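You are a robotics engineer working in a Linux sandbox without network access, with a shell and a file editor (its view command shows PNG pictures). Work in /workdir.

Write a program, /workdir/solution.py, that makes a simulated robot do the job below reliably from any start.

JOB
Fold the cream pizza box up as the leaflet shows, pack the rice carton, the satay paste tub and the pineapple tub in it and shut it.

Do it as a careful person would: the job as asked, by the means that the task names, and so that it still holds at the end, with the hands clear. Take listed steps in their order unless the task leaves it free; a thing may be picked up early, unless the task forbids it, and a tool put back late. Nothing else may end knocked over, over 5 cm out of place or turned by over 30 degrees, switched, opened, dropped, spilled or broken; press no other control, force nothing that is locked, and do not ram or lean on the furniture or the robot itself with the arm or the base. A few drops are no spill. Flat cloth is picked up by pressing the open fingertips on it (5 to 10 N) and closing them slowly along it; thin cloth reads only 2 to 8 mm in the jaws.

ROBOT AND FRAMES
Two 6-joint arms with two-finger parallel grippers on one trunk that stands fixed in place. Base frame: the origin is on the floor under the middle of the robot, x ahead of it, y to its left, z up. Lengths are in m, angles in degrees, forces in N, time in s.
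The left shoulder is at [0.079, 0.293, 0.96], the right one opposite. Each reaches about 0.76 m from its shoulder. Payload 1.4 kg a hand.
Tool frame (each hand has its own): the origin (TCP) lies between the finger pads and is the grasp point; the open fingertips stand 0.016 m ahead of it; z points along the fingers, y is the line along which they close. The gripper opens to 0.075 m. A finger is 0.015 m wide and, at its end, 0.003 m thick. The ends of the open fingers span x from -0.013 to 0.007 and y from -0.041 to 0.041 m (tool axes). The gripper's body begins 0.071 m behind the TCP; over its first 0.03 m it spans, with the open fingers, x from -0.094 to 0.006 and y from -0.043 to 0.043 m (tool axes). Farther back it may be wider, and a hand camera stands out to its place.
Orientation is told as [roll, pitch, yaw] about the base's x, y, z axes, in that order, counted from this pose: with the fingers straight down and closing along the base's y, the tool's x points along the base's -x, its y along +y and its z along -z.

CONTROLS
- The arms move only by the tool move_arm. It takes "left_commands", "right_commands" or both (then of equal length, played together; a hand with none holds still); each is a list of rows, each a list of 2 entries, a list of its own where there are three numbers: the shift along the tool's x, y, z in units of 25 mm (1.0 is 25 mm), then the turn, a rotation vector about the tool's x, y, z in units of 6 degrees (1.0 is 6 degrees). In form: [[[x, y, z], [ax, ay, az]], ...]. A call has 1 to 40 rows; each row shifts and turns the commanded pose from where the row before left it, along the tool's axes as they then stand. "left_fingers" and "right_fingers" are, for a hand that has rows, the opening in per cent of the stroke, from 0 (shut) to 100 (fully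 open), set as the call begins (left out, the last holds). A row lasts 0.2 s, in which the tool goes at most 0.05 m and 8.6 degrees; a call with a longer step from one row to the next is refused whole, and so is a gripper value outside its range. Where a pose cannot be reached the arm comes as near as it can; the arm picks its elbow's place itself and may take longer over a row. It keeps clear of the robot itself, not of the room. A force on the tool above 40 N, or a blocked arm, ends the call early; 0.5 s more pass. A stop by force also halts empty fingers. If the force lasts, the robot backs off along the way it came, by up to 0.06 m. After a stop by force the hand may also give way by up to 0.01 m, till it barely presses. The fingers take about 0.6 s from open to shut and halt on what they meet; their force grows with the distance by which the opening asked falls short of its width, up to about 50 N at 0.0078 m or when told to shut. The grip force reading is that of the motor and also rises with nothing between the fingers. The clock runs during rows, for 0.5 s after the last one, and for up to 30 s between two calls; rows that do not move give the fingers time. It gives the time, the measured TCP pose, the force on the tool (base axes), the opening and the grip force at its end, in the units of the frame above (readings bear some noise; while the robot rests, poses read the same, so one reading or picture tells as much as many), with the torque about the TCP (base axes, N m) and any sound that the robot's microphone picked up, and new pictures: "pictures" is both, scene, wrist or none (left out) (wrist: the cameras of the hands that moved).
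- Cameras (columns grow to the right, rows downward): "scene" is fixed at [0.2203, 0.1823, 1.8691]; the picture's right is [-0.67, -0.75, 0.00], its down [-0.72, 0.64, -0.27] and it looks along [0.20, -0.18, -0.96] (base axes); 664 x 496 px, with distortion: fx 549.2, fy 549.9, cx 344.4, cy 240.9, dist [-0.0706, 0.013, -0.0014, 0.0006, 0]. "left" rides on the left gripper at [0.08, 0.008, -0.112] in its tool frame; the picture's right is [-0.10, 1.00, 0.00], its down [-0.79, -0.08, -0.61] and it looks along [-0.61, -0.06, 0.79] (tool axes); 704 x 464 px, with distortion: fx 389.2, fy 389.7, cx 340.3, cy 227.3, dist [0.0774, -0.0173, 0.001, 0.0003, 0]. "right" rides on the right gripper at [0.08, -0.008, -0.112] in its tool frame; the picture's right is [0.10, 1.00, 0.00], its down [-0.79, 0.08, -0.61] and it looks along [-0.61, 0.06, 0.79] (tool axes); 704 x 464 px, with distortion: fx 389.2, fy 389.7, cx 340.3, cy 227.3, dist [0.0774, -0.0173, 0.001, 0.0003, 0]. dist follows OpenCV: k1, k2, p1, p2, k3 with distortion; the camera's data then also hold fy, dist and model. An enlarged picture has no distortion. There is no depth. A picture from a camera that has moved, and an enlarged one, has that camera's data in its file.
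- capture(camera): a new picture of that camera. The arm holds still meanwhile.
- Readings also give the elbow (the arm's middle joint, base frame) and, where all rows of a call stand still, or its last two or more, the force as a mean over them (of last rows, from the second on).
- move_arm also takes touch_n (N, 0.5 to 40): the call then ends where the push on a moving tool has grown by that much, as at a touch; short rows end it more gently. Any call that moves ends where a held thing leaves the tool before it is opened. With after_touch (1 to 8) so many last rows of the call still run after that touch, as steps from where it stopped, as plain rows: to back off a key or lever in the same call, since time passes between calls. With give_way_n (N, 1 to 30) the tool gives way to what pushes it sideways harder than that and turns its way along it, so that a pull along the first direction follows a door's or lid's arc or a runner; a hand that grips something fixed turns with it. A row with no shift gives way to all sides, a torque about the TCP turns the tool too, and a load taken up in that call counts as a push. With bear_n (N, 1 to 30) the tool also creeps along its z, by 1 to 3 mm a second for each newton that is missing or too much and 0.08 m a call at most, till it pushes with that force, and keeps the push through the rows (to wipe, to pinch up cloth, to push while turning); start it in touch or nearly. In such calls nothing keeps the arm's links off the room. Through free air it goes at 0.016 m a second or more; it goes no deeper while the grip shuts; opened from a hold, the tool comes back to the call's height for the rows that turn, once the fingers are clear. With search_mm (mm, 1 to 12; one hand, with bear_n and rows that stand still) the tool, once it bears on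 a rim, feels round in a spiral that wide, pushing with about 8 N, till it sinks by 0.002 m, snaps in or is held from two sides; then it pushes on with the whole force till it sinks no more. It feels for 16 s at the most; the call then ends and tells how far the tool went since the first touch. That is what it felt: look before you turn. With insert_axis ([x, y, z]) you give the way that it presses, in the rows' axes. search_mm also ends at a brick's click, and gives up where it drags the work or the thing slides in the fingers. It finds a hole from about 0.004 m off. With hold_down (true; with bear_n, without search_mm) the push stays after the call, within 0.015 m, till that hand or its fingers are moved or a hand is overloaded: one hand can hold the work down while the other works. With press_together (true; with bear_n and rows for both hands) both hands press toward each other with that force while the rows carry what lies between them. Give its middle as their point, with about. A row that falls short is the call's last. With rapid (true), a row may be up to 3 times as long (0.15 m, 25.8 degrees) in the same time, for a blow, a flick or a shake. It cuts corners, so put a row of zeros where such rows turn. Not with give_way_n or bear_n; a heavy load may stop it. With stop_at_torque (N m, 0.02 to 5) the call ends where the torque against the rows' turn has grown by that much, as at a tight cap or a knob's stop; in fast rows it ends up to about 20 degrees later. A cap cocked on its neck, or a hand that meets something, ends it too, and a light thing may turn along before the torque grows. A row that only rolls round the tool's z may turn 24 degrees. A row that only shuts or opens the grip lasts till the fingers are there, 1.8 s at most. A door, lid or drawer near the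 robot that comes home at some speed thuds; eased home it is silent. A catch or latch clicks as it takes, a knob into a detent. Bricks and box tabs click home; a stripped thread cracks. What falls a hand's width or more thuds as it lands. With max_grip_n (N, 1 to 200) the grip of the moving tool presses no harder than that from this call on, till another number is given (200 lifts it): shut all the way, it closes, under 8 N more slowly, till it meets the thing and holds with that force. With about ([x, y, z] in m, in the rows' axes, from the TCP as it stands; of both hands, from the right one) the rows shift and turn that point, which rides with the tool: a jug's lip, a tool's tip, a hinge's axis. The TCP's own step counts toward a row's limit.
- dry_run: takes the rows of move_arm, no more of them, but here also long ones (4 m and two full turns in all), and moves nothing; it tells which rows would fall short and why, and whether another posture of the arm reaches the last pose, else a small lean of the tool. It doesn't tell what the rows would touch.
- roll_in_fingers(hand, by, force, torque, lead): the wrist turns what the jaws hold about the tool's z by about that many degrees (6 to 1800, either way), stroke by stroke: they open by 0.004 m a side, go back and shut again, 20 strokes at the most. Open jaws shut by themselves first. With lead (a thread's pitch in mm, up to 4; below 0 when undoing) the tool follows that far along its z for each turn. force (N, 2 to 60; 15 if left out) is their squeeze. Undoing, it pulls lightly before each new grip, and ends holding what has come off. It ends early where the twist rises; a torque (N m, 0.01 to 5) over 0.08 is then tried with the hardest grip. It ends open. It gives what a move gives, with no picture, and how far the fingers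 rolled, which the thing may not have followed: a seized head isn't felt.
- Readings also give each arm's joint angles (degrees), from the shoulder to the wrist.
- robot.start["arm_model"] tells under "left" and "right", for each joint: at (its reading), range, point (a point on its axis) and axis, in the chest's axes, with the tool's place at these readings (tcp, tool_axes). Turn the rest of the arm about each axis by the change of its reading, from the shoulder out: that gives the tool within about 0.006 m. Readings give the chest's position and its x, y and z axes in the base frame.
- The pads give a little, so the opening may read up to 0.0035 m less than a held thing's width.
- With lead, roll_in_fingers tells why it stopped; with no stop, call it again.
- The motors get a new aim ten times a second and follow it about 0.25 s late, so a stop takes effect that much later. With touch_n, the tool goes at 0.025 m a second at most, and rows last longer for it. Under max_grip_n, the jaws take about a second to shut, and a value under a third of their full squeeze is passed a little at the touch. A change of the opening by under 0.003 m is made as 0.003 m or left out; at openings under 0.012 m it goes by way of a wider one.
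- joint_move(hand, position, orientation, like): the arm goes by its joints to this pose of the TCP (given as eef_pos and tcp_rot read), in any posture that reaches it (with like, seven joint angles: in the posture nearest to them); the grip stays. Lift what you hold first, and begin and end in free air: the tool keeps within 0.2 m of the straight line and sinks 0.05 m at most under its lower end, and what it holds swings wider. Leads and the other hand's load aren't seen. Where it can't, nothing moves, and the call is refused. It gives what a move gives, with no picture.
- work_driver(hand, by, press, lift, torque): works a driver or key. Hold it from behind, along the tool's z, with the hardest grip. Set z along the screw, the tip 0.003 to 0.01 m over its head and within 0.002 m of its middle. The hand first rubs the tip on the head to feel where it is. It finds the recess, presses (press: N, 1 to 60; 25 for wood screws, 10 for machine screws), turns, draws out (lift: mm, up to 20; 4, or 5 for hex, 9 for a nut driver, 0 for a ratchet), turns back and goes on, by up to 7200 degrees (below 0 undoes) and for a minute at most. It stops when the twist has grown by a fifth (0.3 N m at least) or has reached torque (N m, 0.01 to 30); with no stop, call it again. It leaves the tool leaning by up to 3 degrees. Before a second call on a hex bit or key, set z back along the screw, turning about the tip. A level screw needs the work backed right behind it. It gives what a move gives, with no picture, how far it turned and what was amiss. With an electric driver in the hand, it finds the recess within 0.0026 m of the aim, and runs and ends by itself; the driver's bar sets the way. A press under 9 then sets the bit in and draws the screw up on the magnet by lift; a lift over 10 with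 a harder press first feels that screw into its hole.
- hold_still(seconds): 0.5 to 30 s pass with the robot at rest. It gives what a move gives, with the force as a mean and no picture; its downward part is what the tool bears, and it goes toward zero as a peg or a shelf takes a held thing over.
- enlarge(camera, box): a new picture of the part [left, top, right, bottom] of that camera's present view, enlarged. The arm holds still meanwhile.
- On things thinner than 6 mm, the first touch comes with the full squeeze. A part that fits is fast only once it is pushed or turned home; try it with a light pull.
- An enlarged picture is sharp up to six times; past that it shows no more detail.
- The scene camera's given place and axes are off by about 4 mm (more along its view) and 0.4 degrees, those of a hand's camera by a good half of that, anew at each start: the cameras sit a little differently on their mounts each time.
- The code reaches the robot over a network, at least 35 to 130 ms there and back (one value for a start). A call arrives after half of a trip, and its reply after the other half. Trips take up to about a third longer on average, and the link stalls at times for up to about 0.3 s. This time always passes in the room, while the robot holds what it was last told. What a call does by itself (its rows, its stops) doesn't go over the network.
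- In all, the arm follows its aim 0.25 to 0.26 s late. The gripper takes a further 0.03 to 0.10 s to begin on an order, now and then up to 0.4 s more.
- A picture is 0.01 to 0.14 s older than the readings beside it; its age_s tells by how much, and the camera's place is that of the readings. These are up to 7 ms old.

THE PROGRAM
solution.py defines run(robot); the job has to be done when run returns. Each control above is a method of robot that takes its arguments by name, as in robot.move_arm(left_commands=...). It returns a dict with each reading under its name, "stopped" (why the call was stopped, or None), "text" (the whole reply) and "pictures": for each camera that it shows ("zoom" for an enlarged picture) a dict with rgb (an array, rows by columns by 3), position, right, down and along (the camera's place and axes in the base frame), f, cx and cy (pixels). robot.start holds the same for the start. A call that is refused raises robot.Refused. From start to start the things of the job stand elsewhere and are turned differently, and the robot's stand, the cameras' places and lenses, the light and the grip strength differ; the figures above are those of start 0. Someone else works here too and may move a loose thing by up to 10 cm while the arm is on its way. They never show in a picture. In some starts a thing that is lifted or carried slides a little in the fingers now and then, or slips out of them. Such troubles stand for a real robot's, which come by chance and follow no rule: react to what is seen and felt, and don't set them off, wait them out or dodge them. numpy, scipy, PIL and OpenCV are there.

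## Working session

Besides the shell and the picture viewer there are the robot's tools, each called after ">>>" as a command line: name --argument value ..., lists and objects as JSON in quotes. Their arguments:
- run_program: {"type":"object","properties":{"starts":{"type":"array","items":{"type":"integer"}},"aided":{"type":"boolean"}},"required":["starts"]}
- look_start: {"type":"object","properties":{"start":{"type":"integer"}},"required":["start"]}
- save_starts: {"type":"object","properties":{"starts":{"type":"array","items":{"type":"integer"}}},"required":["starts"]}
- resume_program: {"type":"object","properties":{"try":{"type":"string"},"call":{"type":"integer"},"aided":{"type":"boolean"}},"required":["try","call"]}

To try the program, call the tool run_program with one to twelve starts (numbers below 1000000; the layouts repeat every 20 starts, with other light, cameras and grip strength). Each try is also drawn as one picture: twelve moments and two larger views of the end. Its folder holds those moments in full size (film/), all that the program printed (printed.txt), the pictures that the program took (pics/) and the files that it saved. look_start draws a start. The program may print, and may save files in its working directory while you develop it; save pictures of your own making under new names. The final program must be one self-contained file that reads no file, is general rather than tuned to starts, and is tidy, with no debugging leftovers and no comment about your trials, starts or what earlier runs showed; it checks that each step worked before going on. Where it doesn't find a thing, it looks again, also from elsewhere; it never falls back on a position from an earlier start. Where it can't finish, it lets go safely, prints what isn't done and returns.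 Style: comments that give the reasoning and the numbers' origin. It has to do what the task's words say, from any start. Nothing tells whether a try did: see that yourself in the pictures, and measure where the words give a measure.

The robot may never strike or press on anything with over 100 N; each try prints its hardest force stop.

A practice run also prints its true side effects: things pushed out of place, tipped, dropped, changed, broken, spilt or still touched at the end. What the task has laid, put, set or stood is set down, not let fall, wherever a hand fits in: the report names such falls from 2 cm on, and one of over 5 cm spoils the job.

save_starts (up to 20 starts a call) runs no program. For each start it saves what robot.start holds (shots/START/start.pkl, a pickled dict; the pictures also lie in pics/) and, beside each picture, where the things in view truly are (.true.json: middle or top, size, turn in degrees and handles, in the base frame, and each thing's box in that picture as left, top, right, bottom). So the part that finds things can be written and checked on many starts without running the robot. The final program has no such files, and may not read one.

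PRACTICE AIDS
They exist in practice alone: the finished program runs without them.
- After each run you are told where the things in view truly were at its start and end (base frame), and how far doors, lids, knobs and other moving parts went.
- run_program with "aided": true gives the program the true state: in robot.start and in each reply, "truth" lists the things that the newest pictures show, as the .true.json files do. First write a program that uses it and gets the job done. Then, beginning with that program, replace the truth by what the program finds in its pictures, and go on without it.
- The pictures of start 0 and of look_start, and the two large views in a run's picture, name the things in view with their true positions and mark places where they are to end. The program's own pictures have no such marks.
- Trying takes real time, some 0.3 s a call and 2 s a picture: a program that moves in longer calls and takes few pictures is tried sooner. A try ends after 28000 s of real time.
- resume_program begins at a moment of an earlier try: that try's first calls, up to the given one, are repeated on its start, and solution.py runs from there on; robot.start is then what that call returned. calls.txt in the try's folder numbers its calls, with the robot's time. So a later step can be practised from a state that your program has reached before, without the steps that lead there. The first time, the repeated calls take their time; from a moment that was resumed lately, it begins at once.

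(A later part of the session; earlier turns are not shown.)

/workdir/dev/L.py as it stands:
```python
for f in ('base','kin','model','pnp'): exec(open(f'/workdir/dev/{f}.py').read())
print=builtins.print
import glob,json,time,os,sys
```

View /workdir/v/leaf.png

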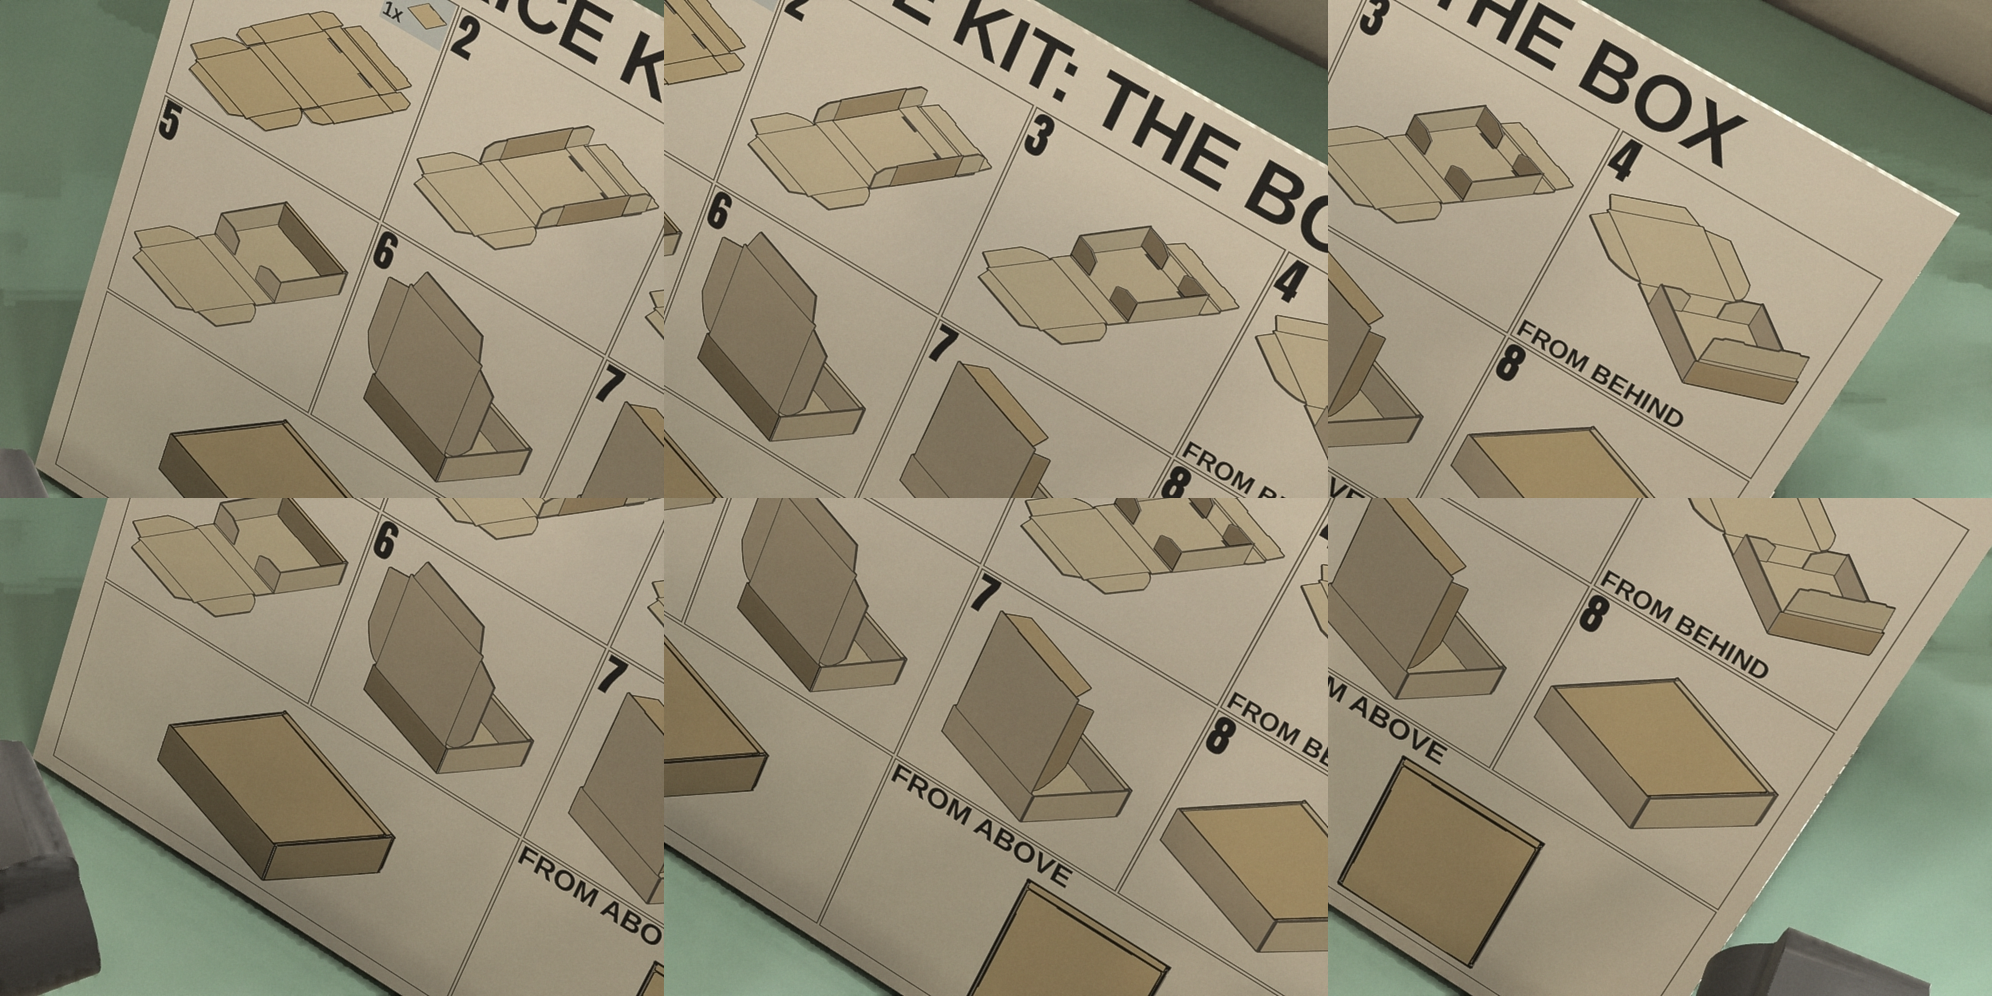

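View /workdir/v/blank.png

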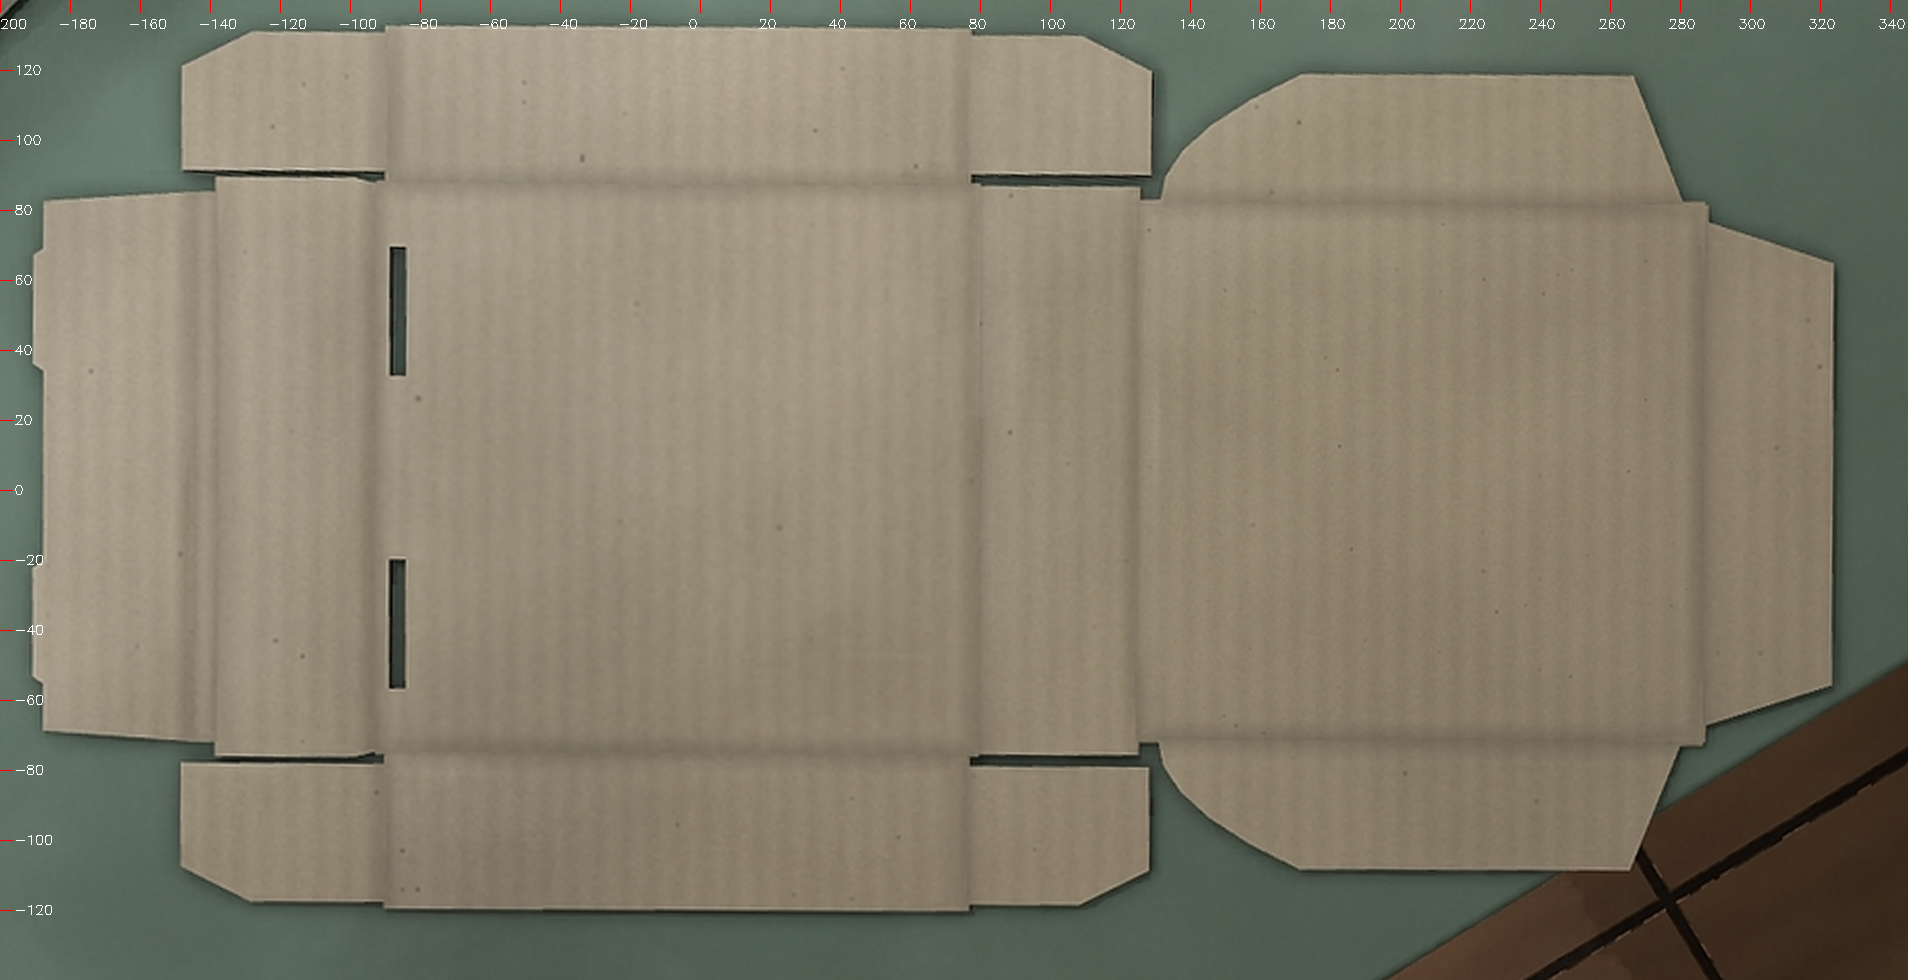

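```bash
cd /workdir; cat > /tmp/a.py <<'E'
exec(open('/workdir/dev/L.py').read())
for st in (14,10):
    rec=pickle.load(open(f'runs/013_start{st}/rec.pkl','rb'))
    print(len(rec)); r=rec[0]; print([type(x) for x in r]); print(r[:5], r[5][:5] if r[5] else None, r[6])
    break
out,start=pickle.load(open('runs/013_start14/cal.pkl','rb'))
print(out[0][1].keys()); print({k:v for k,v in out[0][1]['pictures']['left'].items() if k!='rgb'})
print(start['arm_model']['left'])
E
python3 /tmp/a.py; cat runs/013_start14/printed.txt | head; ls runs/013_start14
```

```text
3
[<class 'tuple'>, <class 'tuple'>, <class 'tuple'>, <class 'tuple'>, <class 'tuple'>, <class 'tuple'>, <class 'tuple'>, <class 'tuple'>, <class 'tuple'>, <class 'tuple'>, <class 'tuple'>, <class 'tuple'>, <class 'tuple'>, <class 'tuple'>, <class 'tuple'>, <class 'tuple'>, <class 'tuple'>, <class 'tuple'>, <class 'tuple'>, <class 'tuple'>, <class 'tuple'>, <class 'tuple'>, <class 'tuple'>, <class 'tuple'>, <class 'tuple'>, <class 'tuple'>, <class 'tuple'>, <class 'tuple'>, <class 'tuple'>, <class 'tuple'>, <class 'tuple'>, <class 'tuple'>, <class 'tuple'>, <class 'tuple'>, <class 'tuple'>, <class 'tuple'>, <class 'tuple'>, <class 'tuple'>, <class 'tuple'>, <class 'tuple'>, <class 'tuple'>, <class 'tuple'>, <class 'tuple'>, <class 'tuple'>]
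[('left', array([33.6, 38.4, 79.6, 59.6, 90.5, 76. ]), array([0.3931, 0.0286, 0.8637]), array([[-0.7383, -0.6734,  0.0376],
       [-0.6742,  0.7384, -0.0153],
       [-0.0175, -0.0366, -0.9992]]), (array([ 0.3249, -0.0176,  0.9729]), array([[-0.596 ,  0.6103,  0.5218],
       [ 0.8022,  0.4812,  0.3534],
       [-0.0354,  0.6292, -0.7764]])), ((array([ 0.326 , -0.0223,  0.975 ]), array([[-0.6235,  0.5972,  0.5046],
       [ 0.7816,  0.4923,  0.3831],
       [-0.0197,  0.6333, -0.7737]])), np.int64(164), 172, np.float64(0.10662595112060291), array([0.0005, 0.0012, 0.0005, 0.0004, 0.0002, 0.0001]), (array([  1,   2,   3,  26,  62,  64,  71,  96,  97,  98,  99, 100, 101, 102, 103, 104, 105, 106, 107, 108, 109, 110, 113, 114, 115, 116, 117, 118, 119, 185, 186, 187, 188, 189, 190, 191, 192, 193,
       194, 195, 196, 197, 198, 199, 200, 201, 202, 203, 204, 205, 239, 240, 241, 242, 243, 244, 245, 246, 247, 248, 249, 250, 251, 252, 253, 254, 255, 256, 257, 258, 259, 260, 261, 262, 263, 264,
       265, 266, 267, 268, 269, 276, 277, 278, 279, 280, 281, 282, 283, 284, 285, 286, 287, 288, 289, 290, 291, 292, 293, 294, 295, 296, 297, 298, 299, 300, 301, 302, 303, 304, 305, 306, 307, 308,
       309, 310, 311, 312, 313, 314, 315, 316, 317, 318, 319, 320, 321, 322, 323, 324, 325, 326, 327, 328, 329, 330, 331, 332, 333, 334, 335, 336, 339, 340, 341, 342, 343, 344, 345, 346, 347, 348,
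       349, 350, 351, 352, 353, 354, 355, 356, 357, 358, 359, 360, 361, 362, 363, 364, 365, 366, 367, 368]), array([-1.8419,  0.0729,  0.0977,  0.0581,  0.3965,  0.463 , -0.6333,  0.3894,  0.0497,  0.3541,  0.0165,  0.0578,  0.0894,  0.0806,  0.0584,  0.1599,  0.085 ,  0.0617,  0.0549,  0.2885,  0.2757,
        0.0402, -0.1659, -0.1759, -0.3535, -0.4273, -0.2557, -0.2804, -0.433 , -0.1271, -0.1239, -0.1799, -0.1122, -0.0889, -0.0945, -0.1644,  0.2367,  0.2358,  0.1862,  0.1721,  0.0908,  0.0119,
        0.079 ,  0.0018,  0.0123,  0.0621,  0.0673,  0.1625,  0.4224,  1.0443, -0.2364, -0.2016, -0.2884, -0.1473, -0.0099,  0.0509,  0.1062,  0.6118,  0.6934,  1.1468,  1.092 ,  1.1751,  0.9942,
       -0.0884, -0.0224, -0.0834, -0.1485, -0.1022, -0.0567, -0.1071, -0.1518, -0.1278, -0.0867, -0.1359, -0.0984, -0.1546, -0.0937, -0.1038, -0.1253, -0.1181, -0.1226, -0.141 , -0.0786, -0.0908,
       -0.0863, -0.1445, -0.0752, -0.0837, -0.0877, -0.0891, -0.0817, -0.0957, -0.0496, -0.0669, -0.0373,  0.0337, -0.026 ,  0.0105,  0.1051, -0.0583, -0.2611, -0.0839, -0.0324, -0.0348, -0.0395,
       -0.0113,  0.4179,  0.4296,  0.3734,  0.1126,  0.0575,  0.0902,  0.0568,  0.0966,  0.0847,  0.0965,  0.1096,  0.1956,  0.2087,  0.2606,  1.8091,  1.8535,  0.4501,  0.2067,  0.151 ,  0.1492,
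        0.1268,  0.1261,  0.1091,  0.3619,  0.1736,  0.193 ,  0.4173,  0.3589,  0.4077, -0.0213, -0.014 , -0.0161, -0.0407, -0.0795, -0.0836, -0.1097,  0.7731,  0.8906,  0.6588,  0.2708, -0.0568,
       -0.052 , -0.1242, -0.1884, -0.1961, -0.1561, -0.1202, -0.1557, -0.0873, -0.034 , -0.0425, -0.0465, -0.037 ,  0.012 , -0.0514, -0.0787,  0.0022, -0.1061, -0.0969, -0.1034, -0.0448, -0.0659,
       -0.0937, -0.0754, -0.1671, -1.623 ]), array([[ 78.8659,  21.9245],
       [ 72.3627,  14.8137],
       [ 76.4943,  17.8502],
       [ 60.3   ,   5.4088],
       [409.9569, 264.227 ],
       [413.5769, 265.7802],
       [605.9952, 138.747 ],
       [624.4565, 327.8951],
       [629.1789, 326.3578],
       [633.7176, 324.2023],
       [638.5536, 322.621 ],
       [643.3072, 320.6664],
       [648.1244, 318.6986],
       [653.0177, 316.7455],
       [657.9782, 314.7817],
       [662.9562, 312.6793],
       [668.064 , 310.7164],
       [673.2183, 308.6809],
       [678.4333, 306.6047],
       [683.6271, 304.2793],
       [688.9813, 302.1562],
       [694.4883, 300.213 ],
       [698.994 , 290.2415],
       [698.8245, 287.371 ],
       [698.8216, 284.4546],
       [698.7145, 281.5084],
       [698.3619, 278.54  ],
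       [698.2047, 275.5218],
       [698.1747, 272.4575],
       [623.9057, 127.746 ],
       [630.936 , 123.1547],
       [638.1336, 118.5261],
       [645.4018, 113.7047],
       [652.8358, 108.8288],
       [660.4304, 103.8832],
       [668.2084,  98.8953],
       [675.6848,  88.6304],
       [676.6694,  82.251 ],
       [677.7282,  75.7432],
       [678.7786,  69.0897],
       [679.923 ,  62.3014],
       [678.545 ,  51.751 ],
       [675.7651,  46.928 ],
       [673.079 ,  41.964 ],
       [670.2835,  36.9707],
       [667.4202,  31.9221],
       [664.5615,  26.7759],
       [661.5888,  21.5951],
       [658.4359,  16.4133],
       [614.4844, 126.2703],
       [695.2319, 139.8165],
       [690.5482, 138.5464],
       [685.8862, 137.1559],
       [681.1519, 135.9817],
       [671.3636, 134.0199],
       [665.5928, 133.1649],
       [659.8199, 132.3037],
       [648.6412, 131.8463],
       [641.9563, 131.7849],
       [630.6368, 133.2262],
       [625.0057, 134.3063],
       [614.9119, 137.8646],
       [610.679 , 139.8161],
       [139.0609, 143.5922],
       [144.9803, 147.3194],
       [150.7399, 151.0961],
       [156.4085, 154.8205],
       [162.0509, 158.3969],
       [167.6086, 161.921 ],
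       [173.0321, 165.4741],
       [178.3785, 168.9722],
       [183.6839, 172.3636],
       [188.9226, 175.6928],
       [194.0379, 179.0515],
       [199.128 , 182.2919],
       [204.0967, 185.5669],
       [209.06  , 188.7005],
       [213.9178, 191.8517],
       [218.704 , 194.9716],
       [223.442 , 198.0274],
       [228.1114, 201.0542],
       [259.1846, 221.218 ],
       [263.4439, 223.9095],
       [267.6125, 226.6323],
       [271.7414, 229.3105],
       [275.7884, 232.0115],
       [279.8583, 234.5764],
       [283.8401, 237.1779],
       [287.7799, 239.7479],
       [291.6774, 242.2883],
       [295.5372, 244.7948],
       [299.3436, 247.293 ],
       [303.142 , 249.7154],
       [306.866 , 252.1658],
       [310.5765, 254.5525],
       [314.2714, 256.8806],
       [317.8574, 259.2947],
       [321.4594, 261.6052],
       [325.0573, 263.8445],
       [ 53.7759,  20.1737],
       [ 51.1601,  26.1195],
       [ 48.9331,  32.0964],
       [ 46.6247,  37.9186],
       [ 44.3008,  43.6161],
       [ 42.0083,  49.2114],
       [ 39.7788,  54.7208],
       [ 43.4641,  65.3066],
       [ 49.3055,  71.9911],
       [ 54.9638,  78.5705],
       [ 60.3398,  85.1393],
       [ 65.7468,  91.4324],
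       [ 76.7606, 100.8758],
       [ 83.7384, 105.4108],
       [ 90.6371, 109.8084],
       [ 97.3919, 114.1758],
       [104.0463, 118.4511],
       [110.5908, 122.6552],
       [117.0671, 126.7296],
       [123.3986, 130.7984],
       [129.6486, 134.7697],
       [ 72.2316,  26.6809],
       [ 64.1281,  20.8124],
       [332.5716, 266.5399],
       [335.645 , 268.8506],
       [338.7928, 270.9862],
       [341.9418, 273.059 ],
       [345.0518, 275.1314],
       [348.1464, 277.1685],
       [351.2053, 279.2021],
       [354.3863, 280.9938],
       [360.709 , 283.7573],
       [364.8693, 284.6477],
       [369.0602, 285.336 ],
       [373.1775, 286.2987],
       [377.305 , 287.1547],
       [383.7723, 286.4372],
       [387.0587, 284.2112],
       [390.3879, 281.9693],
       [393.7681, 279.7217],
       [397.1954, 277.4611],
       [400.6433, 275.1463],
       [404.1444, 272.8239],
       [412.6384, 270.153 ],
       [410.0218, 274.1781],
       [408.8886, 276.5152],
       [407.7119, 281.4056],
       [407.4673, 284.4697],
       [408.3918, 291.2004],
       [408.979 , 293.927 ],
       [409.5662, 296.619 ],
       [411.0513, 301.2353],
       [412.018 , 303.471 ],
       [412.9716, 305.6856],
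       [413.8503, 307.9051],
       [417.3216, 311.7205],
       [420.1926, 313.6057],
       [423.0061, 315.527 ],
       [425.7998, 317.4296],
       [428.5789, 319.3064],
       [431.3585, 321.1361],
       [434.0535, 323.0445],
       [436.7476, 324.909 ],
       [439.4817, 326.6701],
       [442.0889, 328.574 ],
       [444.7419, 330.3674],
       [447.3661, 332.1603],
       [450.0073, 333.8863],
       [452.5841, 335.6653],
       [455.1381, 337.4369],
       [457.699 , 339.1578],
       [460.1793, 340.9572],
       [461.8735, 343.8719]]), array([[-0.9151, -0.4033],
       [-0.5961,  0.8029],
       [-0.5961,  0.8029],
       [-0.6298,  0.7768],
       [ 0.5609,  0.8279],
       [-0.5957,  0.8032],
       [ 0.7916, -0.611 ],
       [ 0.3738,  0.9275],
       [ 0.3735,  0.9276],
       [ 0.3731,  0.9278],
       [ 0.3728,  0.9279],
       [ 0.3725,  0.928 ],
       [ 0.3722,  0.9282],
       [ 0.3719,  0.9283],
       [ 0.3716,  0.9284],
       [ 0.3714,  0.9285],
       [ 0.3712,  0.9286],
       [ 0.3709,  0.9287],
       [ 0.3708,  0.9287],
       [ 0.3706,  0.9288],
       [ 0.3704,  0.9289],
       [ 0.3703,  0.9289],
       [ 0.998 , -0.0625],
       [ 0.9981, -0.062 ],
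       [ 0.9981, -0.0614],
       [ 0.9981, -0.0608],
       [ 0.9982, -0.0603],
       [ 0.9982, -0.0597],
       [ 0.9983, -0.0591],
       [ 0.5464,  0.8375],
       [ 0.5463,  0.8376],
       [ 0.5462,  0.8376],
       [ 0.5462,  0.8377],
       [ 0.5461,  0.8377],
       [ 0.5461,  0.8377],
       [ 0.5461,  0.8377],
       [ 0.9883,  0.1523],
       [ 0.9882,  0.153 ],
       [ 0.9881,  0.1538],
       [ 0.988 ,  0.1545],
       [ 0.9879,  0.1552],
       [ 0.8722, -0.4892],
       [ 0.8727, -0.4882],
       [ 0.8733, -0.4872],
       [ 0.8738, -0.4862],
       [ 0.8744, -0.4852],
       [ 0.875 , -0.4841],
       [ 0.8756, -0.4831],
       [ 0.8762, -0.482 ],
       [-0.8029,  0.5962],
       [ 0.2686, -0.9632],
       [ 0.2687, -0.9632],
       [ 0.2687, -0.9632],
       [ 0.2688, -0.9632],
       [ 0.1568, -0.9876],
       [ 0.1569, -0.9876],
       [ 0.157 , -0.9876],
       [ 0.0214, -0.9998],
       [ 0.0215, -0.9998],
       [-0.1977, -0.9803],
       [-0.1977, -0.9803],
       [-0.4535, -0.8913],
       [-0.4535, -0.8912],
       [-0.5407,  0.8412],
       [-0.5408,  0.8411],
       [-0.541 ,  0.841 ],
       [-0.5411,  0.8409],
       [-0.5413,  0.8409],
       [-0.5414,  0.8408],
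       [-0.5416,  0.8407],
       [-0.5417,  0.8406],
       [-0.5419,  0.8405],
       [-0.542 ,  0.8404],
       [-0.5422,  0.8403],
       [-0.5423,  0.8402],
       [-0.5425,  0.8401],
       [-0.5427,  0.84  ],
       [-0.5428,  0.8398],
       [-0.543 ,  0.8397],
       [-0.5432,  0.8396],
       [-0.5433,  0.8395],
       [-0.5445,  0.8387],
       [-0.5447,  0.8386],
       [-0.5449,  0.8385],
       [-0.545 ,  0.8384],
       [-0.5452,  0.8383],
       [-0.5454,  0.8382],
       [-0.5455,  0.8381],
       [-0.5457,  0.838 ],
       [-0.5459,  0.8379],
       [-0.546 ,  0.8378],
       [-0.5462,  0.8377],
       [-0.5464,  0.8376],
       [-0.5465,  0.8374],
       [-0.5467,  0.8373],
       [-0.5468,  0.8372],
       [-0.547 ,  0.8371],
       [-0.5471,  0.837 ],
       [-0.5473,  0.8369],
       [-0.9277, -0.3734],
       [-0.9272, -0.3746],
       [-0.9267, -0.3757],
       [-0.9263, -0.3768],
       [-0.9258, -0.3779],
       [-0.9254, -0.379 ],
       [-0.9249, -0.3801],
       [-0.7538,  0.6571],
       [-0.7539,  0.657 ],
       [-0.754 ,  0.6569],
       [-0.7541,  0.6568],
       [-0.7542,  0.6567],
       [-0.5415,  0.8407],
       [-0.5416,  0.8407],
       [-0.5416,  0.8406],
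       [-0.5417,  0.8406],
       [-0.5418,  0.8405],
       [-0.5419,  0.8404],
       [-0.542 ,  0.8404],
       [-0.5421,  0.8403],
       [-0.5422,  0.8402],
       [ 0.5901, -0.8073],
       [ 0.5901, -0.8073],
       [-0.5491,  0.8358],
       [-0.5492,  0.8357],
       [-0.5493,  0.8356],
       [-0.5495,  0.8355],
       [-0.5496,  0.8354],
       [-0.5497,  0.8354],
       [-0.5498,  0.8353],
       [-0.55  ,  0.8352],
       [-0.2137,  0.9769],
       [-0.2139,  0.9769],
       [-0.2141,  0.9768],
       [-0.2143,  0.9768],
       [-0.2146,  0.9767],
       [ 0.5592,  0.829 ],
       [ 0.559 ,  0.8292],
       [ 0.5587,  0.8294],
       [ 0.5585,  0.8295],
       [ 0.5582,  0.8297],
       [ 0.5579,  0.8299],
       [ 0.5577,  0.8301],
       [-0.6759, -0.737 ],
       [-0.9351, -0.3544],
       [-0.9352, -0.3542],
       [-0.9996,  0.027 ],
       [-0.9996,  0.0272],
       [-0.9718,  0.2357],
       [-0.9718,  0.2358],
       [-0.9718,  0.2359],
       [-0.9243,  0.3817],
       [-0.9242,  0.3818],
       [-0.9242,  0.3819],
       [-0.9242,  0.3819],
       [-0.5617,  0.8273],
       [-0.5618,  0.8273],
       [-0.5619,  0.8272],
       [-0.5619,  0.8272],
       [-0.562 ,  0.8271],
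       [-0.5621,  0.8271],
       [-0.5621,  0.827 ],
       [-0.5622,  0.827 ],
       [-0.5623,  0.827 ],
       [-0.5623,  0.8269],
       [-0.5624,  0.8269],
       [-0.5625,  0.8268],
       [-0.5625,  0.8268],
       [-0.5626,  0.8268],
       [-0.5626,  0.8267],
       [-0.5627,  0.8267],
       [-0.5627,  0.8266],
       [-0.5628,  0.8266]]), array([[ 0.4553, -0.1009,  0.743 ],
       [ 0.4542, -0.1051,  0.743 ],
       [ 0.4544, -0.1031,  0.743 ],
       [ 0.4536, -0.1109,  0.743 ],
       [ 0.4715,  0.162 ,  0.743 ],
       [ 0.4712,  0.1653,  0.743 ],
       [ 0.3166,  0.1757,  0.743 ],
       [ 0.4051,  0.3662,  0.743 ],
       [ 0.4011,  0.3665,  0.743 ],
       [ 0.3972,  0.3668,  0.743 ],
       [ 0.3933,  0.367 ,  0.743 ],
       [ 0.3894,  0.3673,  0.743 ],
       [ 0.3854,  0.3676,  0.743 ],
       [ 0.3815,  0.3678,  0.743 ],
       [ 0.3776,  0.3681,  0.743 ],
       [ 0.3737,  0.3684,  0.743 ],
       [ 0.3698,  0.3686,  0.743 ],
       [ 0.3658,  0.3689,  0.743 ],
       [ 0.3619,  0.3691,  0.743 ],
       [ 0.358 ,  0.3694,  0.743 ],
       [ 0.3541,  0.3697,  0.743 ],
       [ 0.3501,  0.3699,  0.743 ],
       [ 0.3426,  0.3597,  0.743 ],
       [ 0.3411,  0.356 ,  0.743 ],
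       [ 0.3397,  0.3524,  0.743 ],
       [ 0.3383,  0.3488,  0.743 ],
       [ 0.3369,  0.3451,  0.743 ],
       [ 0.3354,  0.3415,  0.743 ],
       [ 0.334 ,  0.3378,  0.743 ],
       [ 0.3061,  0.1768,  0.743 ],
       [ 0.3022,  0.177 ,  0.743 ],
       [ 0.2983,  0.1773,  0.743 ],
       [ 0.2944,  0.1775,  0.743 ],
       [ 0.2905,  0.1778,  0.743 ],
       [ 0.2865,  0.1781,  0.743 ],
       [ 0.2826,  0.1783,  0.743 ],
       [ 0.2775,  0.1756,  0.743 ],
       [ 0.2756,  0.1723,  0.743 ],
       [ 0.2737,  0.169 ,  0.743 ],
       [ 0.2718,  0.1657,  0.743 ],
       [ 0.2699,  0.1624,  0.743 ],
       [ 0.2679,  0.1562,  0.743 ],
< truncated lines 405-2461 >
....8219]), array([[-0.6565,  0.7411,  0.1409],
       [ 0.7394,  0.6691, -0.0746],
       [-0.1495,  0.0552, -0.9872]]), (array([0.2405, 0.0818, 0.9205]), array([[ 0.8025,  0.3714,  0.467 ],
       [ 0.5925, -0.5883, -0.5503],
       [ 0.0703,  0.7183, -0.6921]])), ((array([0.2338, 0.0858, 0.9233]), array([[ 0.7866,  0.3899,  0.4788],
       [ 0.6126, -0.5902, -0.5258],
       [ 0.0776,  0.7069, -0.7031]])), np.int64(117), 120, np.float64(0.07074364931256502), array([0.001 , 0.0018, 0.0013, 0.0004, 0.0007, 0.0005]), (array([  2,   3,   6,   7,   8,   9,  10,  11,  12,  13,  14,  15,  16,  17,  18,  19,  20,  21,  22,  23,  24,  25,  26,  48,  49,  50,  51,  52,  53,  54,  55,  56,  57,  58,  59,  60,  61, 142,
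       143, 144, 145, 146, 147, 148, 149, 150, 151, 152, 153, 154, 155, 156, 157, 158, 159, 160, 161, 162, 163, 164, 165, 166, 167, 168, 169, 170, 171, 172, 173, 174, 175, 176, 177, 178, 179, 180,
       181, 182, 269, 270, 271, 272, 273, 274, 275, 276, 277, 278, 279, 280, 281, 282, 283, 284, 285, 286, 287, 288, 289, 290, 291, 292, 294, 295, 296, 297, 298, 299, 300, 301, 302, 303, 304, 305,
       306, 307, 308, 309, 310, 316]), array([ 1.1066,  1.0888, -0.0832, -0.0703, -0.0437, -0.0379, -0.0809, -0.0664, -0.0838, -0.0851, -0.0938, -0.05  , -0.0413, -0.0421,  0.0115, -0.0463, -0.0479, -0.0538, -0.0171,  0.0268,  0.09  ,
        0.0912,  0.1172, -0.0674, -0.0667, -0.0564, -0.0767, -0.0201, -0.081 , -0.0742, -0.0718, -0.0734, -0.0598, -0.0469, -0.0674, -0.0233, -0.0876,  0.0958,  0.0858,  0.1423,  0.0512, -0.0203,
       -0.0142, -0.0167, -0.0041, -0.0582, -0.1009, -0.1114, -0.1752, -0.0782, -0.1434, -0.0828, -0.2252, -0.22  , -0.1827, -0.4812, -0.4741,  0.4291,  0.1668,  0.3117,  0.391 ,  0.201 ,  0.1121,
        0.1139,  0.3307,  0.0555, -0.0656,  0.018 ,  0.007 ,  0.0712,  0.1715,  0.1037,  0.0375,  0.09  ,  0.0626,  0.0656,  0.0181,  0.0566, -0.0845, -0.0157, -0.0504, -0.0025, -0.0417, -0.0793,
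       -0.0502, -0.0022, -0.0852, -0.0762, -0.0403, -0.0406, -0.0522, -0.0351, -0.0569, -0.0585, -0.0121, -0.0751, -0.0423, -0.0401,  0.0068,  0.0261,  0.1008,  0.3216, -0.1465,  0.1373,  0.0397,
        0.0825,  0.3077,  0.0523,  0.1036,  0.1575,  0.1939,  0.133 ,  0.1293,  0.1045,  0.0474,  0.0502,  0.0372,  0.0627,  0.0311,  1.8549]), array([[389.685 , 310.1927],
       [391.409 , 309.1269],
       [312.8341, 320.281 ],
       [316.3462, 321.6571],
       [319.8224, 323.0057],
       [323.2507, 324.359 ],
       [326.6216, 325.7436],
       [329.9752, 327.0609],
       [333.2793, 328.394 ],
       [342.8747, 329.8508],
       [345.8526, 331.0615],
       [348.82  , 332.2121],
       [354.2203, 331.768 ],
       [357.1862, 330.0791],
       [360.1531, 328.3284],
       [363.2033, 326.6597],
       [366.2545, 324.9272],
       [369.3372, 323.1833],
       [372.4287, 321.3868],
       [375.5472, 319.5682],
       [378.6871, 317.7167],
       [381.8892, 315.9029],
       [385.1113, 314.0509],
       [256.6166, 295.4985],
       [260.7928, 297.1396],
       [264.9165, 298.7518],
       [268.9742, 300.3729],
       [273.0068, 301.9033],
       [276.944 , 303.5242],
       [280.8552, 305.0638],
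       [284.715 , 306.5896],
       [288.5246, 308.1017],
       [292.2923, 309.5824],
       [296.0132, 311.0471],
       [299.6764, 312.5263],
       [303.3189, 313.9294],
       [306.8779, 315.4174],
       [283.1323,   6.8716],
       [277.661 ,  14.8877],
       [272.3766,  22.7295],
       [267.0964,  30.2852],
       [261.9533,  37.6579],
       [256.9897,  44.8886],
       [252.1296,  51.9365],
       [247.3881,  58.8225],
       [242.6936,  65.5071],
       [238.1062,  72.0411],
       [233.6392,  78.443 ],
       [229.2188,  84.6698],
       [225.0171,  90.8497],
       [220.7663,  96.8032],
       [216.699 , 102.7004],
       [212.5436, 108.3571],
       [208.584 , 113.9796],
       [204.723 , 119.5059],
       [200.6581, 124.7274],
       [196.9105, 130.0188],
       [194.103 , 141.3806],
       [190.2662, 146.2501],
       [186.8209, 151.2635],
       [183.3817, 156.1473],
       [179.7824, 160.7848],
       [176.3208, 165.396 ],
       [172.9871, 169.9777],
       [169.88  , 174.606 ],
       [166.4269, 178.8665],
       [162.9337, 189.3179],
       [163.2237, 194.4106],
       [163.4107, 199.3908],
       [163.6646, 204.2561],
       [163.9469, 209.0121],
       [169.7086, 215.6562],
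       [176.0685, 218.5874],
       [182.3538, 221.3573],
       [188.4869, 224.1487],
       [194.517 , 226.8628],
       [200.4146, 229.5747],
       [206.2391, 232.1619],
       [553.5046, 257.9825],
       [558.5328, 255.1816],
       [563.6896, 252.432 ],
       [568.8882, 249.5687],
       [574.2116, 246.7402],
       [579.6196, 243.8672],
       [585.0835, 240.8912],
       [590.6284, 237.8531],
       [596.3274, 234.8837],
       [602.0774, 231.7852],
       [607.9117, 228.6138],
       [613.8625, 225.4235],
       [619.9206, 222.1912],
       [626.0697, 218.88  ],
       [632.3442, 215.5481],
       [638.7191, 212.1419],
       [645.184 , 208.6354],
       [651.8157, 205.1656],
       [658.5204, 201.55  ],
       [665.3606, 197.8984],
       [672.3035, 194.1426],
       [679.3862, 190.3447],
       [686.5725, 186.4298],
       [693.8225, 182.3157],
       [392.4597, 317.871 ],
       [395.6303, 319.038 ],
       [398.6061, 320.5358],
       [401.6086, 321.8919],
       [404.6564, 323.0682],
       [407.469 , 324.6659],
       [410.3805, 325.972 ],
       [416.484 , 326.1212],
       [420.6185, 324.9754],
       [424.8012, 323.9197],
       [428.9926, 322.8046],
       [433.2132, 321.7057],
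       [440.0841, 319.0283],
       [443.6368, 317.0309],
       [447.2402, 315.0255],
       [450.8687, 312.9643],
       [454.57  , 310.9302],
       [393.3576, 314.4137]]), array([[ 0.5333,  0.8459],
       [ 0.5332,  0.846 ],
       [-0.3679,  0.9299],
       [-0.3683,  0.9297],
       [-0.3686,  0.9296],
       [-0.369 ,  0.9294],
       [-0.3693,  0.9293],
       [-0.3696,  0.9292],
       [-0.3699,  0.9291],
       [-0.3741,  0.9274],
       [-0.3743,  0.9273],
       [-0.3746,  0.9272],
       [ 0.4951,  0.8688],
       [ 0.4948,  0.869 ],
       [ 0.4945,  0.8692],
       [ 0.4942,  0.8693],
       [ 0.4939,  0.8695],
       [ 0.4936,  0.8697],
       [ 0.4933,  0.8698],
       [ 0.493 ,  0.87  ],
       [ 0.4927,  0.8702],
       [ 0.4924,  0.8704],
       [ 0.492 ,  0.8706],
       [-0.3658,  0.9307],
       [-0.3662,  0.9305],
       [-0.3666,  0.9304],
       [-0.367 ,  0.9302],
       [-0.3674,  0.9301],
       [-0.3677,  0.9299],
       [-0.3681,  0.9298],
       [-0.3685,  0.9296],
       [-0.3688,  0.9295],
       [-0.3692,  0.9293],
       [-0.3696,  0.9292],
       [-0.3699,  0.9291],
       [-0.3703,  0.9289],
       [-0.3706,  0.9288],
       [-0.8268, -0.5625],
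       [-0.8262, -0.5634],
       [-0.8255, -0.5643],
       [-0.8249, -0.5652],
       [-0.8243, -0.5662],
       [-0.8237, -0.5671],
       [-0.823 , -0.568 ],
       [-0.8224, -0.5689],
       [-0.8217, -0.5699],
       [-0.8211, -0.5708],
       [-0.8205, -0.5717],
       [-0.8198, -0.5726],
       [-0.8192, -0.5735],
       [-0.8186, -0.5744],
       [-0.818 , -0.5752],
       [-0.8174, -0.5761],
       [-0.8168, -0.5769],
       [-0.8162, -0.5777],
       [-0.8156, -0.5786],
       [-0.8151, -0.5794],
       [-0.8112, -0.5848],
       [-0.8106, -0.5856],
       [-0.8101, -0.5863],
       [-0.8096, -0.587 ],
       [-0.8091, -0.5877],
       [-0.8086, -0.5883],
       [-0.8081, -0.589 ],
       [-0.8077, -0.5896],
       [-0.8072, -0.5902],
       [-0.9992,  0.0408],
       [-0.9992,  0.04  ],
       [-0.9992,  0.0393],
       [-0.9993,  0.0385],
       [-0.9993,  0.0378],
       [-0.4099,  0.9121],
       [-0.4102,  0.912 ],
       [-0.4105,  0.9119],
       [-0.4108,  0.9117],
       [-0.4111,  0.9116],
       [-0.4114,  0.9115],
       [-0.4117,  0.9113],
       [ 0.4763,  0.8793],
       [ 0.4759,  0.8795],
       [ 0.4755,  0.8797],
       [ 0.4751,  0.8799],
       [ 0.4747,  0.8801],
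       [ 0.4743,  0.8804],
       [ 0.474 ,  0.8805],
       [ 0.4736,  0.8807],
       [ 0.4733,  0.8809],
       [ 0.4729,  0.8811],
       [ 0.4726,  0.8813],
       [ 0.4723,  0.8814],
       [ 0.472 ,  0.8816],
       [ 0.4718,  0.8817],
       [ 0.4715,  0.8819],
       [ 0.4713,  0.882 ],
       [ 0.4711,  0.8821],
       [ 0.4709,  0.8822],
       [ 0.4707,  0.8823],
       [ 0.4706,  0.8824],
       [ 0.4705,  0.8824],
       [ 0.4704,  0.8825],
       [ 0.4703,  0.8825],
       [ 0.4703,  0.8825],
       [-0.423 ,  0.9061],
       [-0.4232,  0.906 ],
       [-0.4234,  0.9059],
       [-0.4236,  0.9059],
       [-0.4237,  0.9058],
       [-0.4239,  0.9057],
       [-0.424 ,  0.9056],
       [ 0.259 ,  0.9659],
       [ 0.2585,  0.966 ],
       [ 0.258 ,  0.9661],
       [ 0.2576,  0.9663],
       [ 0.2571,  0.9664],
       [ 0.4896,  0.8719],
       [ 0.4892,  0.8722],
       [ 0.4888,  0.8724],
       [ 0.4883,  0.8727],
       [ 0.4879,  0.8729],
       [-0.5302, -0.8479]]), array([[ 0.4542, -0.1051,  0.743 ],
       [ 0.4544, -0.1031,  0.743 ],
       [ 0.4058, -0.1505,  0.743 ],
       [ 0.4097, -0.1507,  0.743 ],
       [ 0.4135, -0.151 ,  0.743 ],
       [ 0.4174, -0.1512,  0.743 ],
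       [ 0.4212, -0.1515,  0.743 ],
       [ 0.4251, -0.1518,  0.743 ],
       [ 0.4289, -0.152 ,  0.743 ],
       [ 0.4378, -0.1496,  0.743 ],
       [ 0.4414, -0.1498,  0.743 ],
       [ 0.445 , -0.1501,  0.743 ],
       [ 0.4488, -0.147 ,  0.743 ],
       [ 0.4492, -0.1434,  0.743 ],
       [ 0.4497, -0.1398,  0.743 ],
       [ 0.4502, -0.1362,  0.743 ],
       [ 0.4507, -0.1326,  0.743 ],
       [ 0.4512, -0.129 ,  0.743 ],
       [ 0.4517, -0.1253,  0.743 ],
       [ 0.4522, -0.1217,  0.743 ],
       [ 0.4527, -0.1181,  0.743 ],
       [ 0.4531, -0.1145,  0.743 ],
       [ 0.4536, -0.1109,  0.743 ],
       [ 0.3481, -0.1436,  0.743 ],
       [ 0.3519, -0.1438,  0.743 ],
       [ 0.3557, -0.1441,  0.743 ],
       [ 0.3595, -0.1443,  0.743 ],
       [ 0.3632, -0.1446,  0.743 ],
       [ 0.367 , -0.1448,  0.743 ],
       [ 0.3708, -0.1451,  0.743 ],
       [ 0.3746, -0.1454,  0.743 ],
       [ 0.3783, -0.1456,  0.743 ],
       [ 0.3821, -0.1459,  0.743 ],
       [ 0.3859, -0.1461,  0.743 ],
       [ 0.3897, -0.1464,  0.743 ],
       [ 0.3935, -0.1466,  0.743 ],
       [ 0.3972, -0.1469,  0.743 ],
       [ 0.2584,  0.0385,  0.7412],
       [ 0.2582,  0.0346,  0.7412],
       [ 0.2579,  0.0307,  0.7412],
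       [ 0.2576,  0.0268,  0.7412],
       [ 0.2574,  0.0229,  0.7412],
       [ 0.2571,  0.019 ,  0.7412],
       [ 0.2569,  0.0151,  0.7412],
       [ 0.2566,  0.0112,  0.7412],
       [ 0.2563,  0.0073,  0.7412],
       [ 0.2561,  0.0034,  0.7412],
       [ 0.2558, -0.0005,  0.7412],
       [ 0.2556, -0.0044,  0.7412],
       [ 0.2553, -0.0083,  0.7412],
       [ 0.255 , -0.0122,  0.7412],
       [ 0.2548, -0.0161,  0.7412],
       [ 0.2545, -0.02  ,  0.7412],
       [ 0.2542, -0.0239,  0.7412],
       [ 0.254 , -0.0277,  0.7412],
       [ 0.2537, -0.0316,  0.7412],
       [ 0.2535, -0.0355,  0.7412],
       [ 0.2546, -0.0426,  0.7412],
       [ 0.2543, -0.0465,  0.7412],
       [ 0.2541, -0.0504,  0.7412],
       [ 0.2538, -0.0544,  0.7412],
       [ 0.2535, -0.0583,  0.7412],
       [ 0.2533, -0.0622,  0.7412],
       [ 0.253 , -0.0662,  0.7412],
       [ 0.2527, -0.0701,  0.7412],
       [ 0.2525, -0.074 ,  0.7412],
       [ 0.2535, -0.0807,  0.743 ],
       [ 0.255 , -0.0842,  0.743 ],
       [ 0.2564, -0.0878,  0.743 ],
       [ 0.2579, -0.0914,  0.743 ],
       [ 0.2593, -0.0949,  0.743 ],
       [ 0.264 , -0.0983,  0.743 ],
       [ 0.268 , -0.0986,  0.743 ],
       [ 0.2719, -0.0989,  0.743 ],
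       [ 0.2758, -0.0991,  0.743 ],
       [ 0.2797, -0.0994,  0.743 ],
       [ 0.2836, -0.0997,  0.743 ],
       [ 0.2876, -0.0999,  0.743 ],
       [ 0.5099,  0.0138,  0.743 ],
       [ 0.5102,  0.0177,  0.743 ],
       [ 0.5105,  0.0216,  0.743 ],
       [ 0.5107,  0.0254,  0.743 ],
       [ 0.511 ,  0.0293,  0.743 ],
       [ 0.5113,  0.0332,  0.743 ],
       [ 0.5115,  0.0371,  0.743 ],
       [ 0.5118,  0.041 ,  0.743 ],
       [ 0.512 ,  0.0449,  0.743 ],
       [ 0.5123,  0.0488,  0.743 ],
       [ 0.5126,  0.0527,  0.743 ],
       [ 0.5128,  0.0566,  0.743 ],
       [ 0.5131,  0.0605,  0.743 ],
       [ 0.5133,  0.0644,  0.743 ],
       [ 0.5136,  0.0683,  0.743 ],
       [ 0.5139,  0.0722,  0.743 ],
       [ 0.5141,  0.0761,  0.743 ],
       [ 0.5144,  0.08  ,  0.743 ],
       [ 0.5147,  0.0839,  0.743 ],
       [ 0.5149,  0.0878,  0.743 ],
       [ 0.5152,  0.0917,  0.743 ],
       [ 0.5154,  0.0956,  0.743 ],
       [ 0.5157,  0.0995,  0.743 ],
       [ 0.516 ,  0.1034,  0.743 ],
       [ 0.4631, -0.1117,  0.743 ],
       [ 0.467 , -0.112 ,  0.743 ],
       [ 0.4709, -0.1122,  0.743 ],
       [ 0.4748, -0.1125,  0.743 ],
       [ 0.4788, -0.1128,  0.743 ],
       [ 0.4827, -0.113 ,  0.743 ],
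       [ 0.4866, -0.1133,  0.743 ],
       [ 0.4918, -0.1106,  0.743 ],
       [ 0.4937, -0.1072,  0.743 ],
       [ 0.4956, -0.1039,  0.743 ],
       [ 0.4975, -0.1005,  0.743 ],
       [ 0.4994, -0.0972,  0.743 ],
       [ 0.5013, -0.0908,  0.743 ],
       [ 0.5016, -0.0868,  0.743 ],
       [ 0.5018, -0.0829,  0.743 ],
       [ 0.5021, -0.079 ,  0.743 ],
       [ 0.5024, -0.075 ,  0.743 ],
       [ 0.4599, -0.108 ,  0.7412]]))), (array([0.3027, 0.01  , 0.8246]), array([[-0.6591,  0.7377,  0.1463],
       [ 0.7347,  0.6731, -0.0846],
       [-0.1609,  0.0517, -0.9856]])))
dict_keys(['stopped', 't', 'left_eef_pos', 'left_tcp_rot', 'left_ft_force', 'left_moment', 'left_finger_gap', 'left_grip_force', 'left_joint angles', 'left_elbow', 'right_eef_pos', 'right_tcp_rot', 'right_ft_force', 'right_moment', 'right_finger_gap', 'right_grip_force', 'right_joint angles', 'right_elbow', "left joints allow a turn about the tool's z of", 'chest position', 'chest axes', 'truth', 'pictures'])
{'position': array([ 0.3249, -0.0176,  0.9729]), 'right': array([-0.596 ,  0.8022, -0.0354]), 'down': array([0.6103, 0.4813, 0.6293]), 'along': array([ 0.5218,  0.3534, -0.7764]), 'f': 389.2, 'cx': 340.3, 'cy': 227.3, 'fy': 389.7, 'dist': array([ 0.0774, -0.0173,  0.001 ,  0.0003,  0.    ]), 'model': 'radial', 'age_s': 0.111}
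{'at': [35.47, 23.83, 0.0, 81.83, 74.02, 90.26, 35.48], 'range': [[-148.0, 173.0], [-88.0, 118.0], [0.0, 0.0], [2.0, 175.0], [-88.0, 88.0], [2.0, 178.0], [-118.0, 118.0]], 'point': [[0.06, 0.3, -0.0409], [0.0763, 0.2884, 0.0], [0.0763, 0.2884, 0.0], [0.1631, 0.2265, 0.2415], [0.3684, 0.0802, 0.2331], [0.4009, 0.057, 0.1594], [0.369, 0.08, 0.1238]], 'axis': [[0.0, 0.0, -1.0], [0.5803, 0.8144, 0.0], [0.0, 0.0, 0.0], [0.5803, 0.8144, 0.0], [0.5803, 0.8144, 0.0], [0.8144, -0.5803, 0.0056], [-0.0073, -0.0005, 1.0]], 'slides': [False, False, False, False, False, False, False], 'tcp': [0.326, 0.08, -0.0075], 'tool_axes': [[-1.0, -0.0001, -0.0073], [-0.0001, 1.0, 0.0005], [0.0073, 0.0005, -1.0]]}
cal.pkl
calls.txt
data.pkl
film
film.png
pics
printed.txt
rec.pkl
solution.py
```

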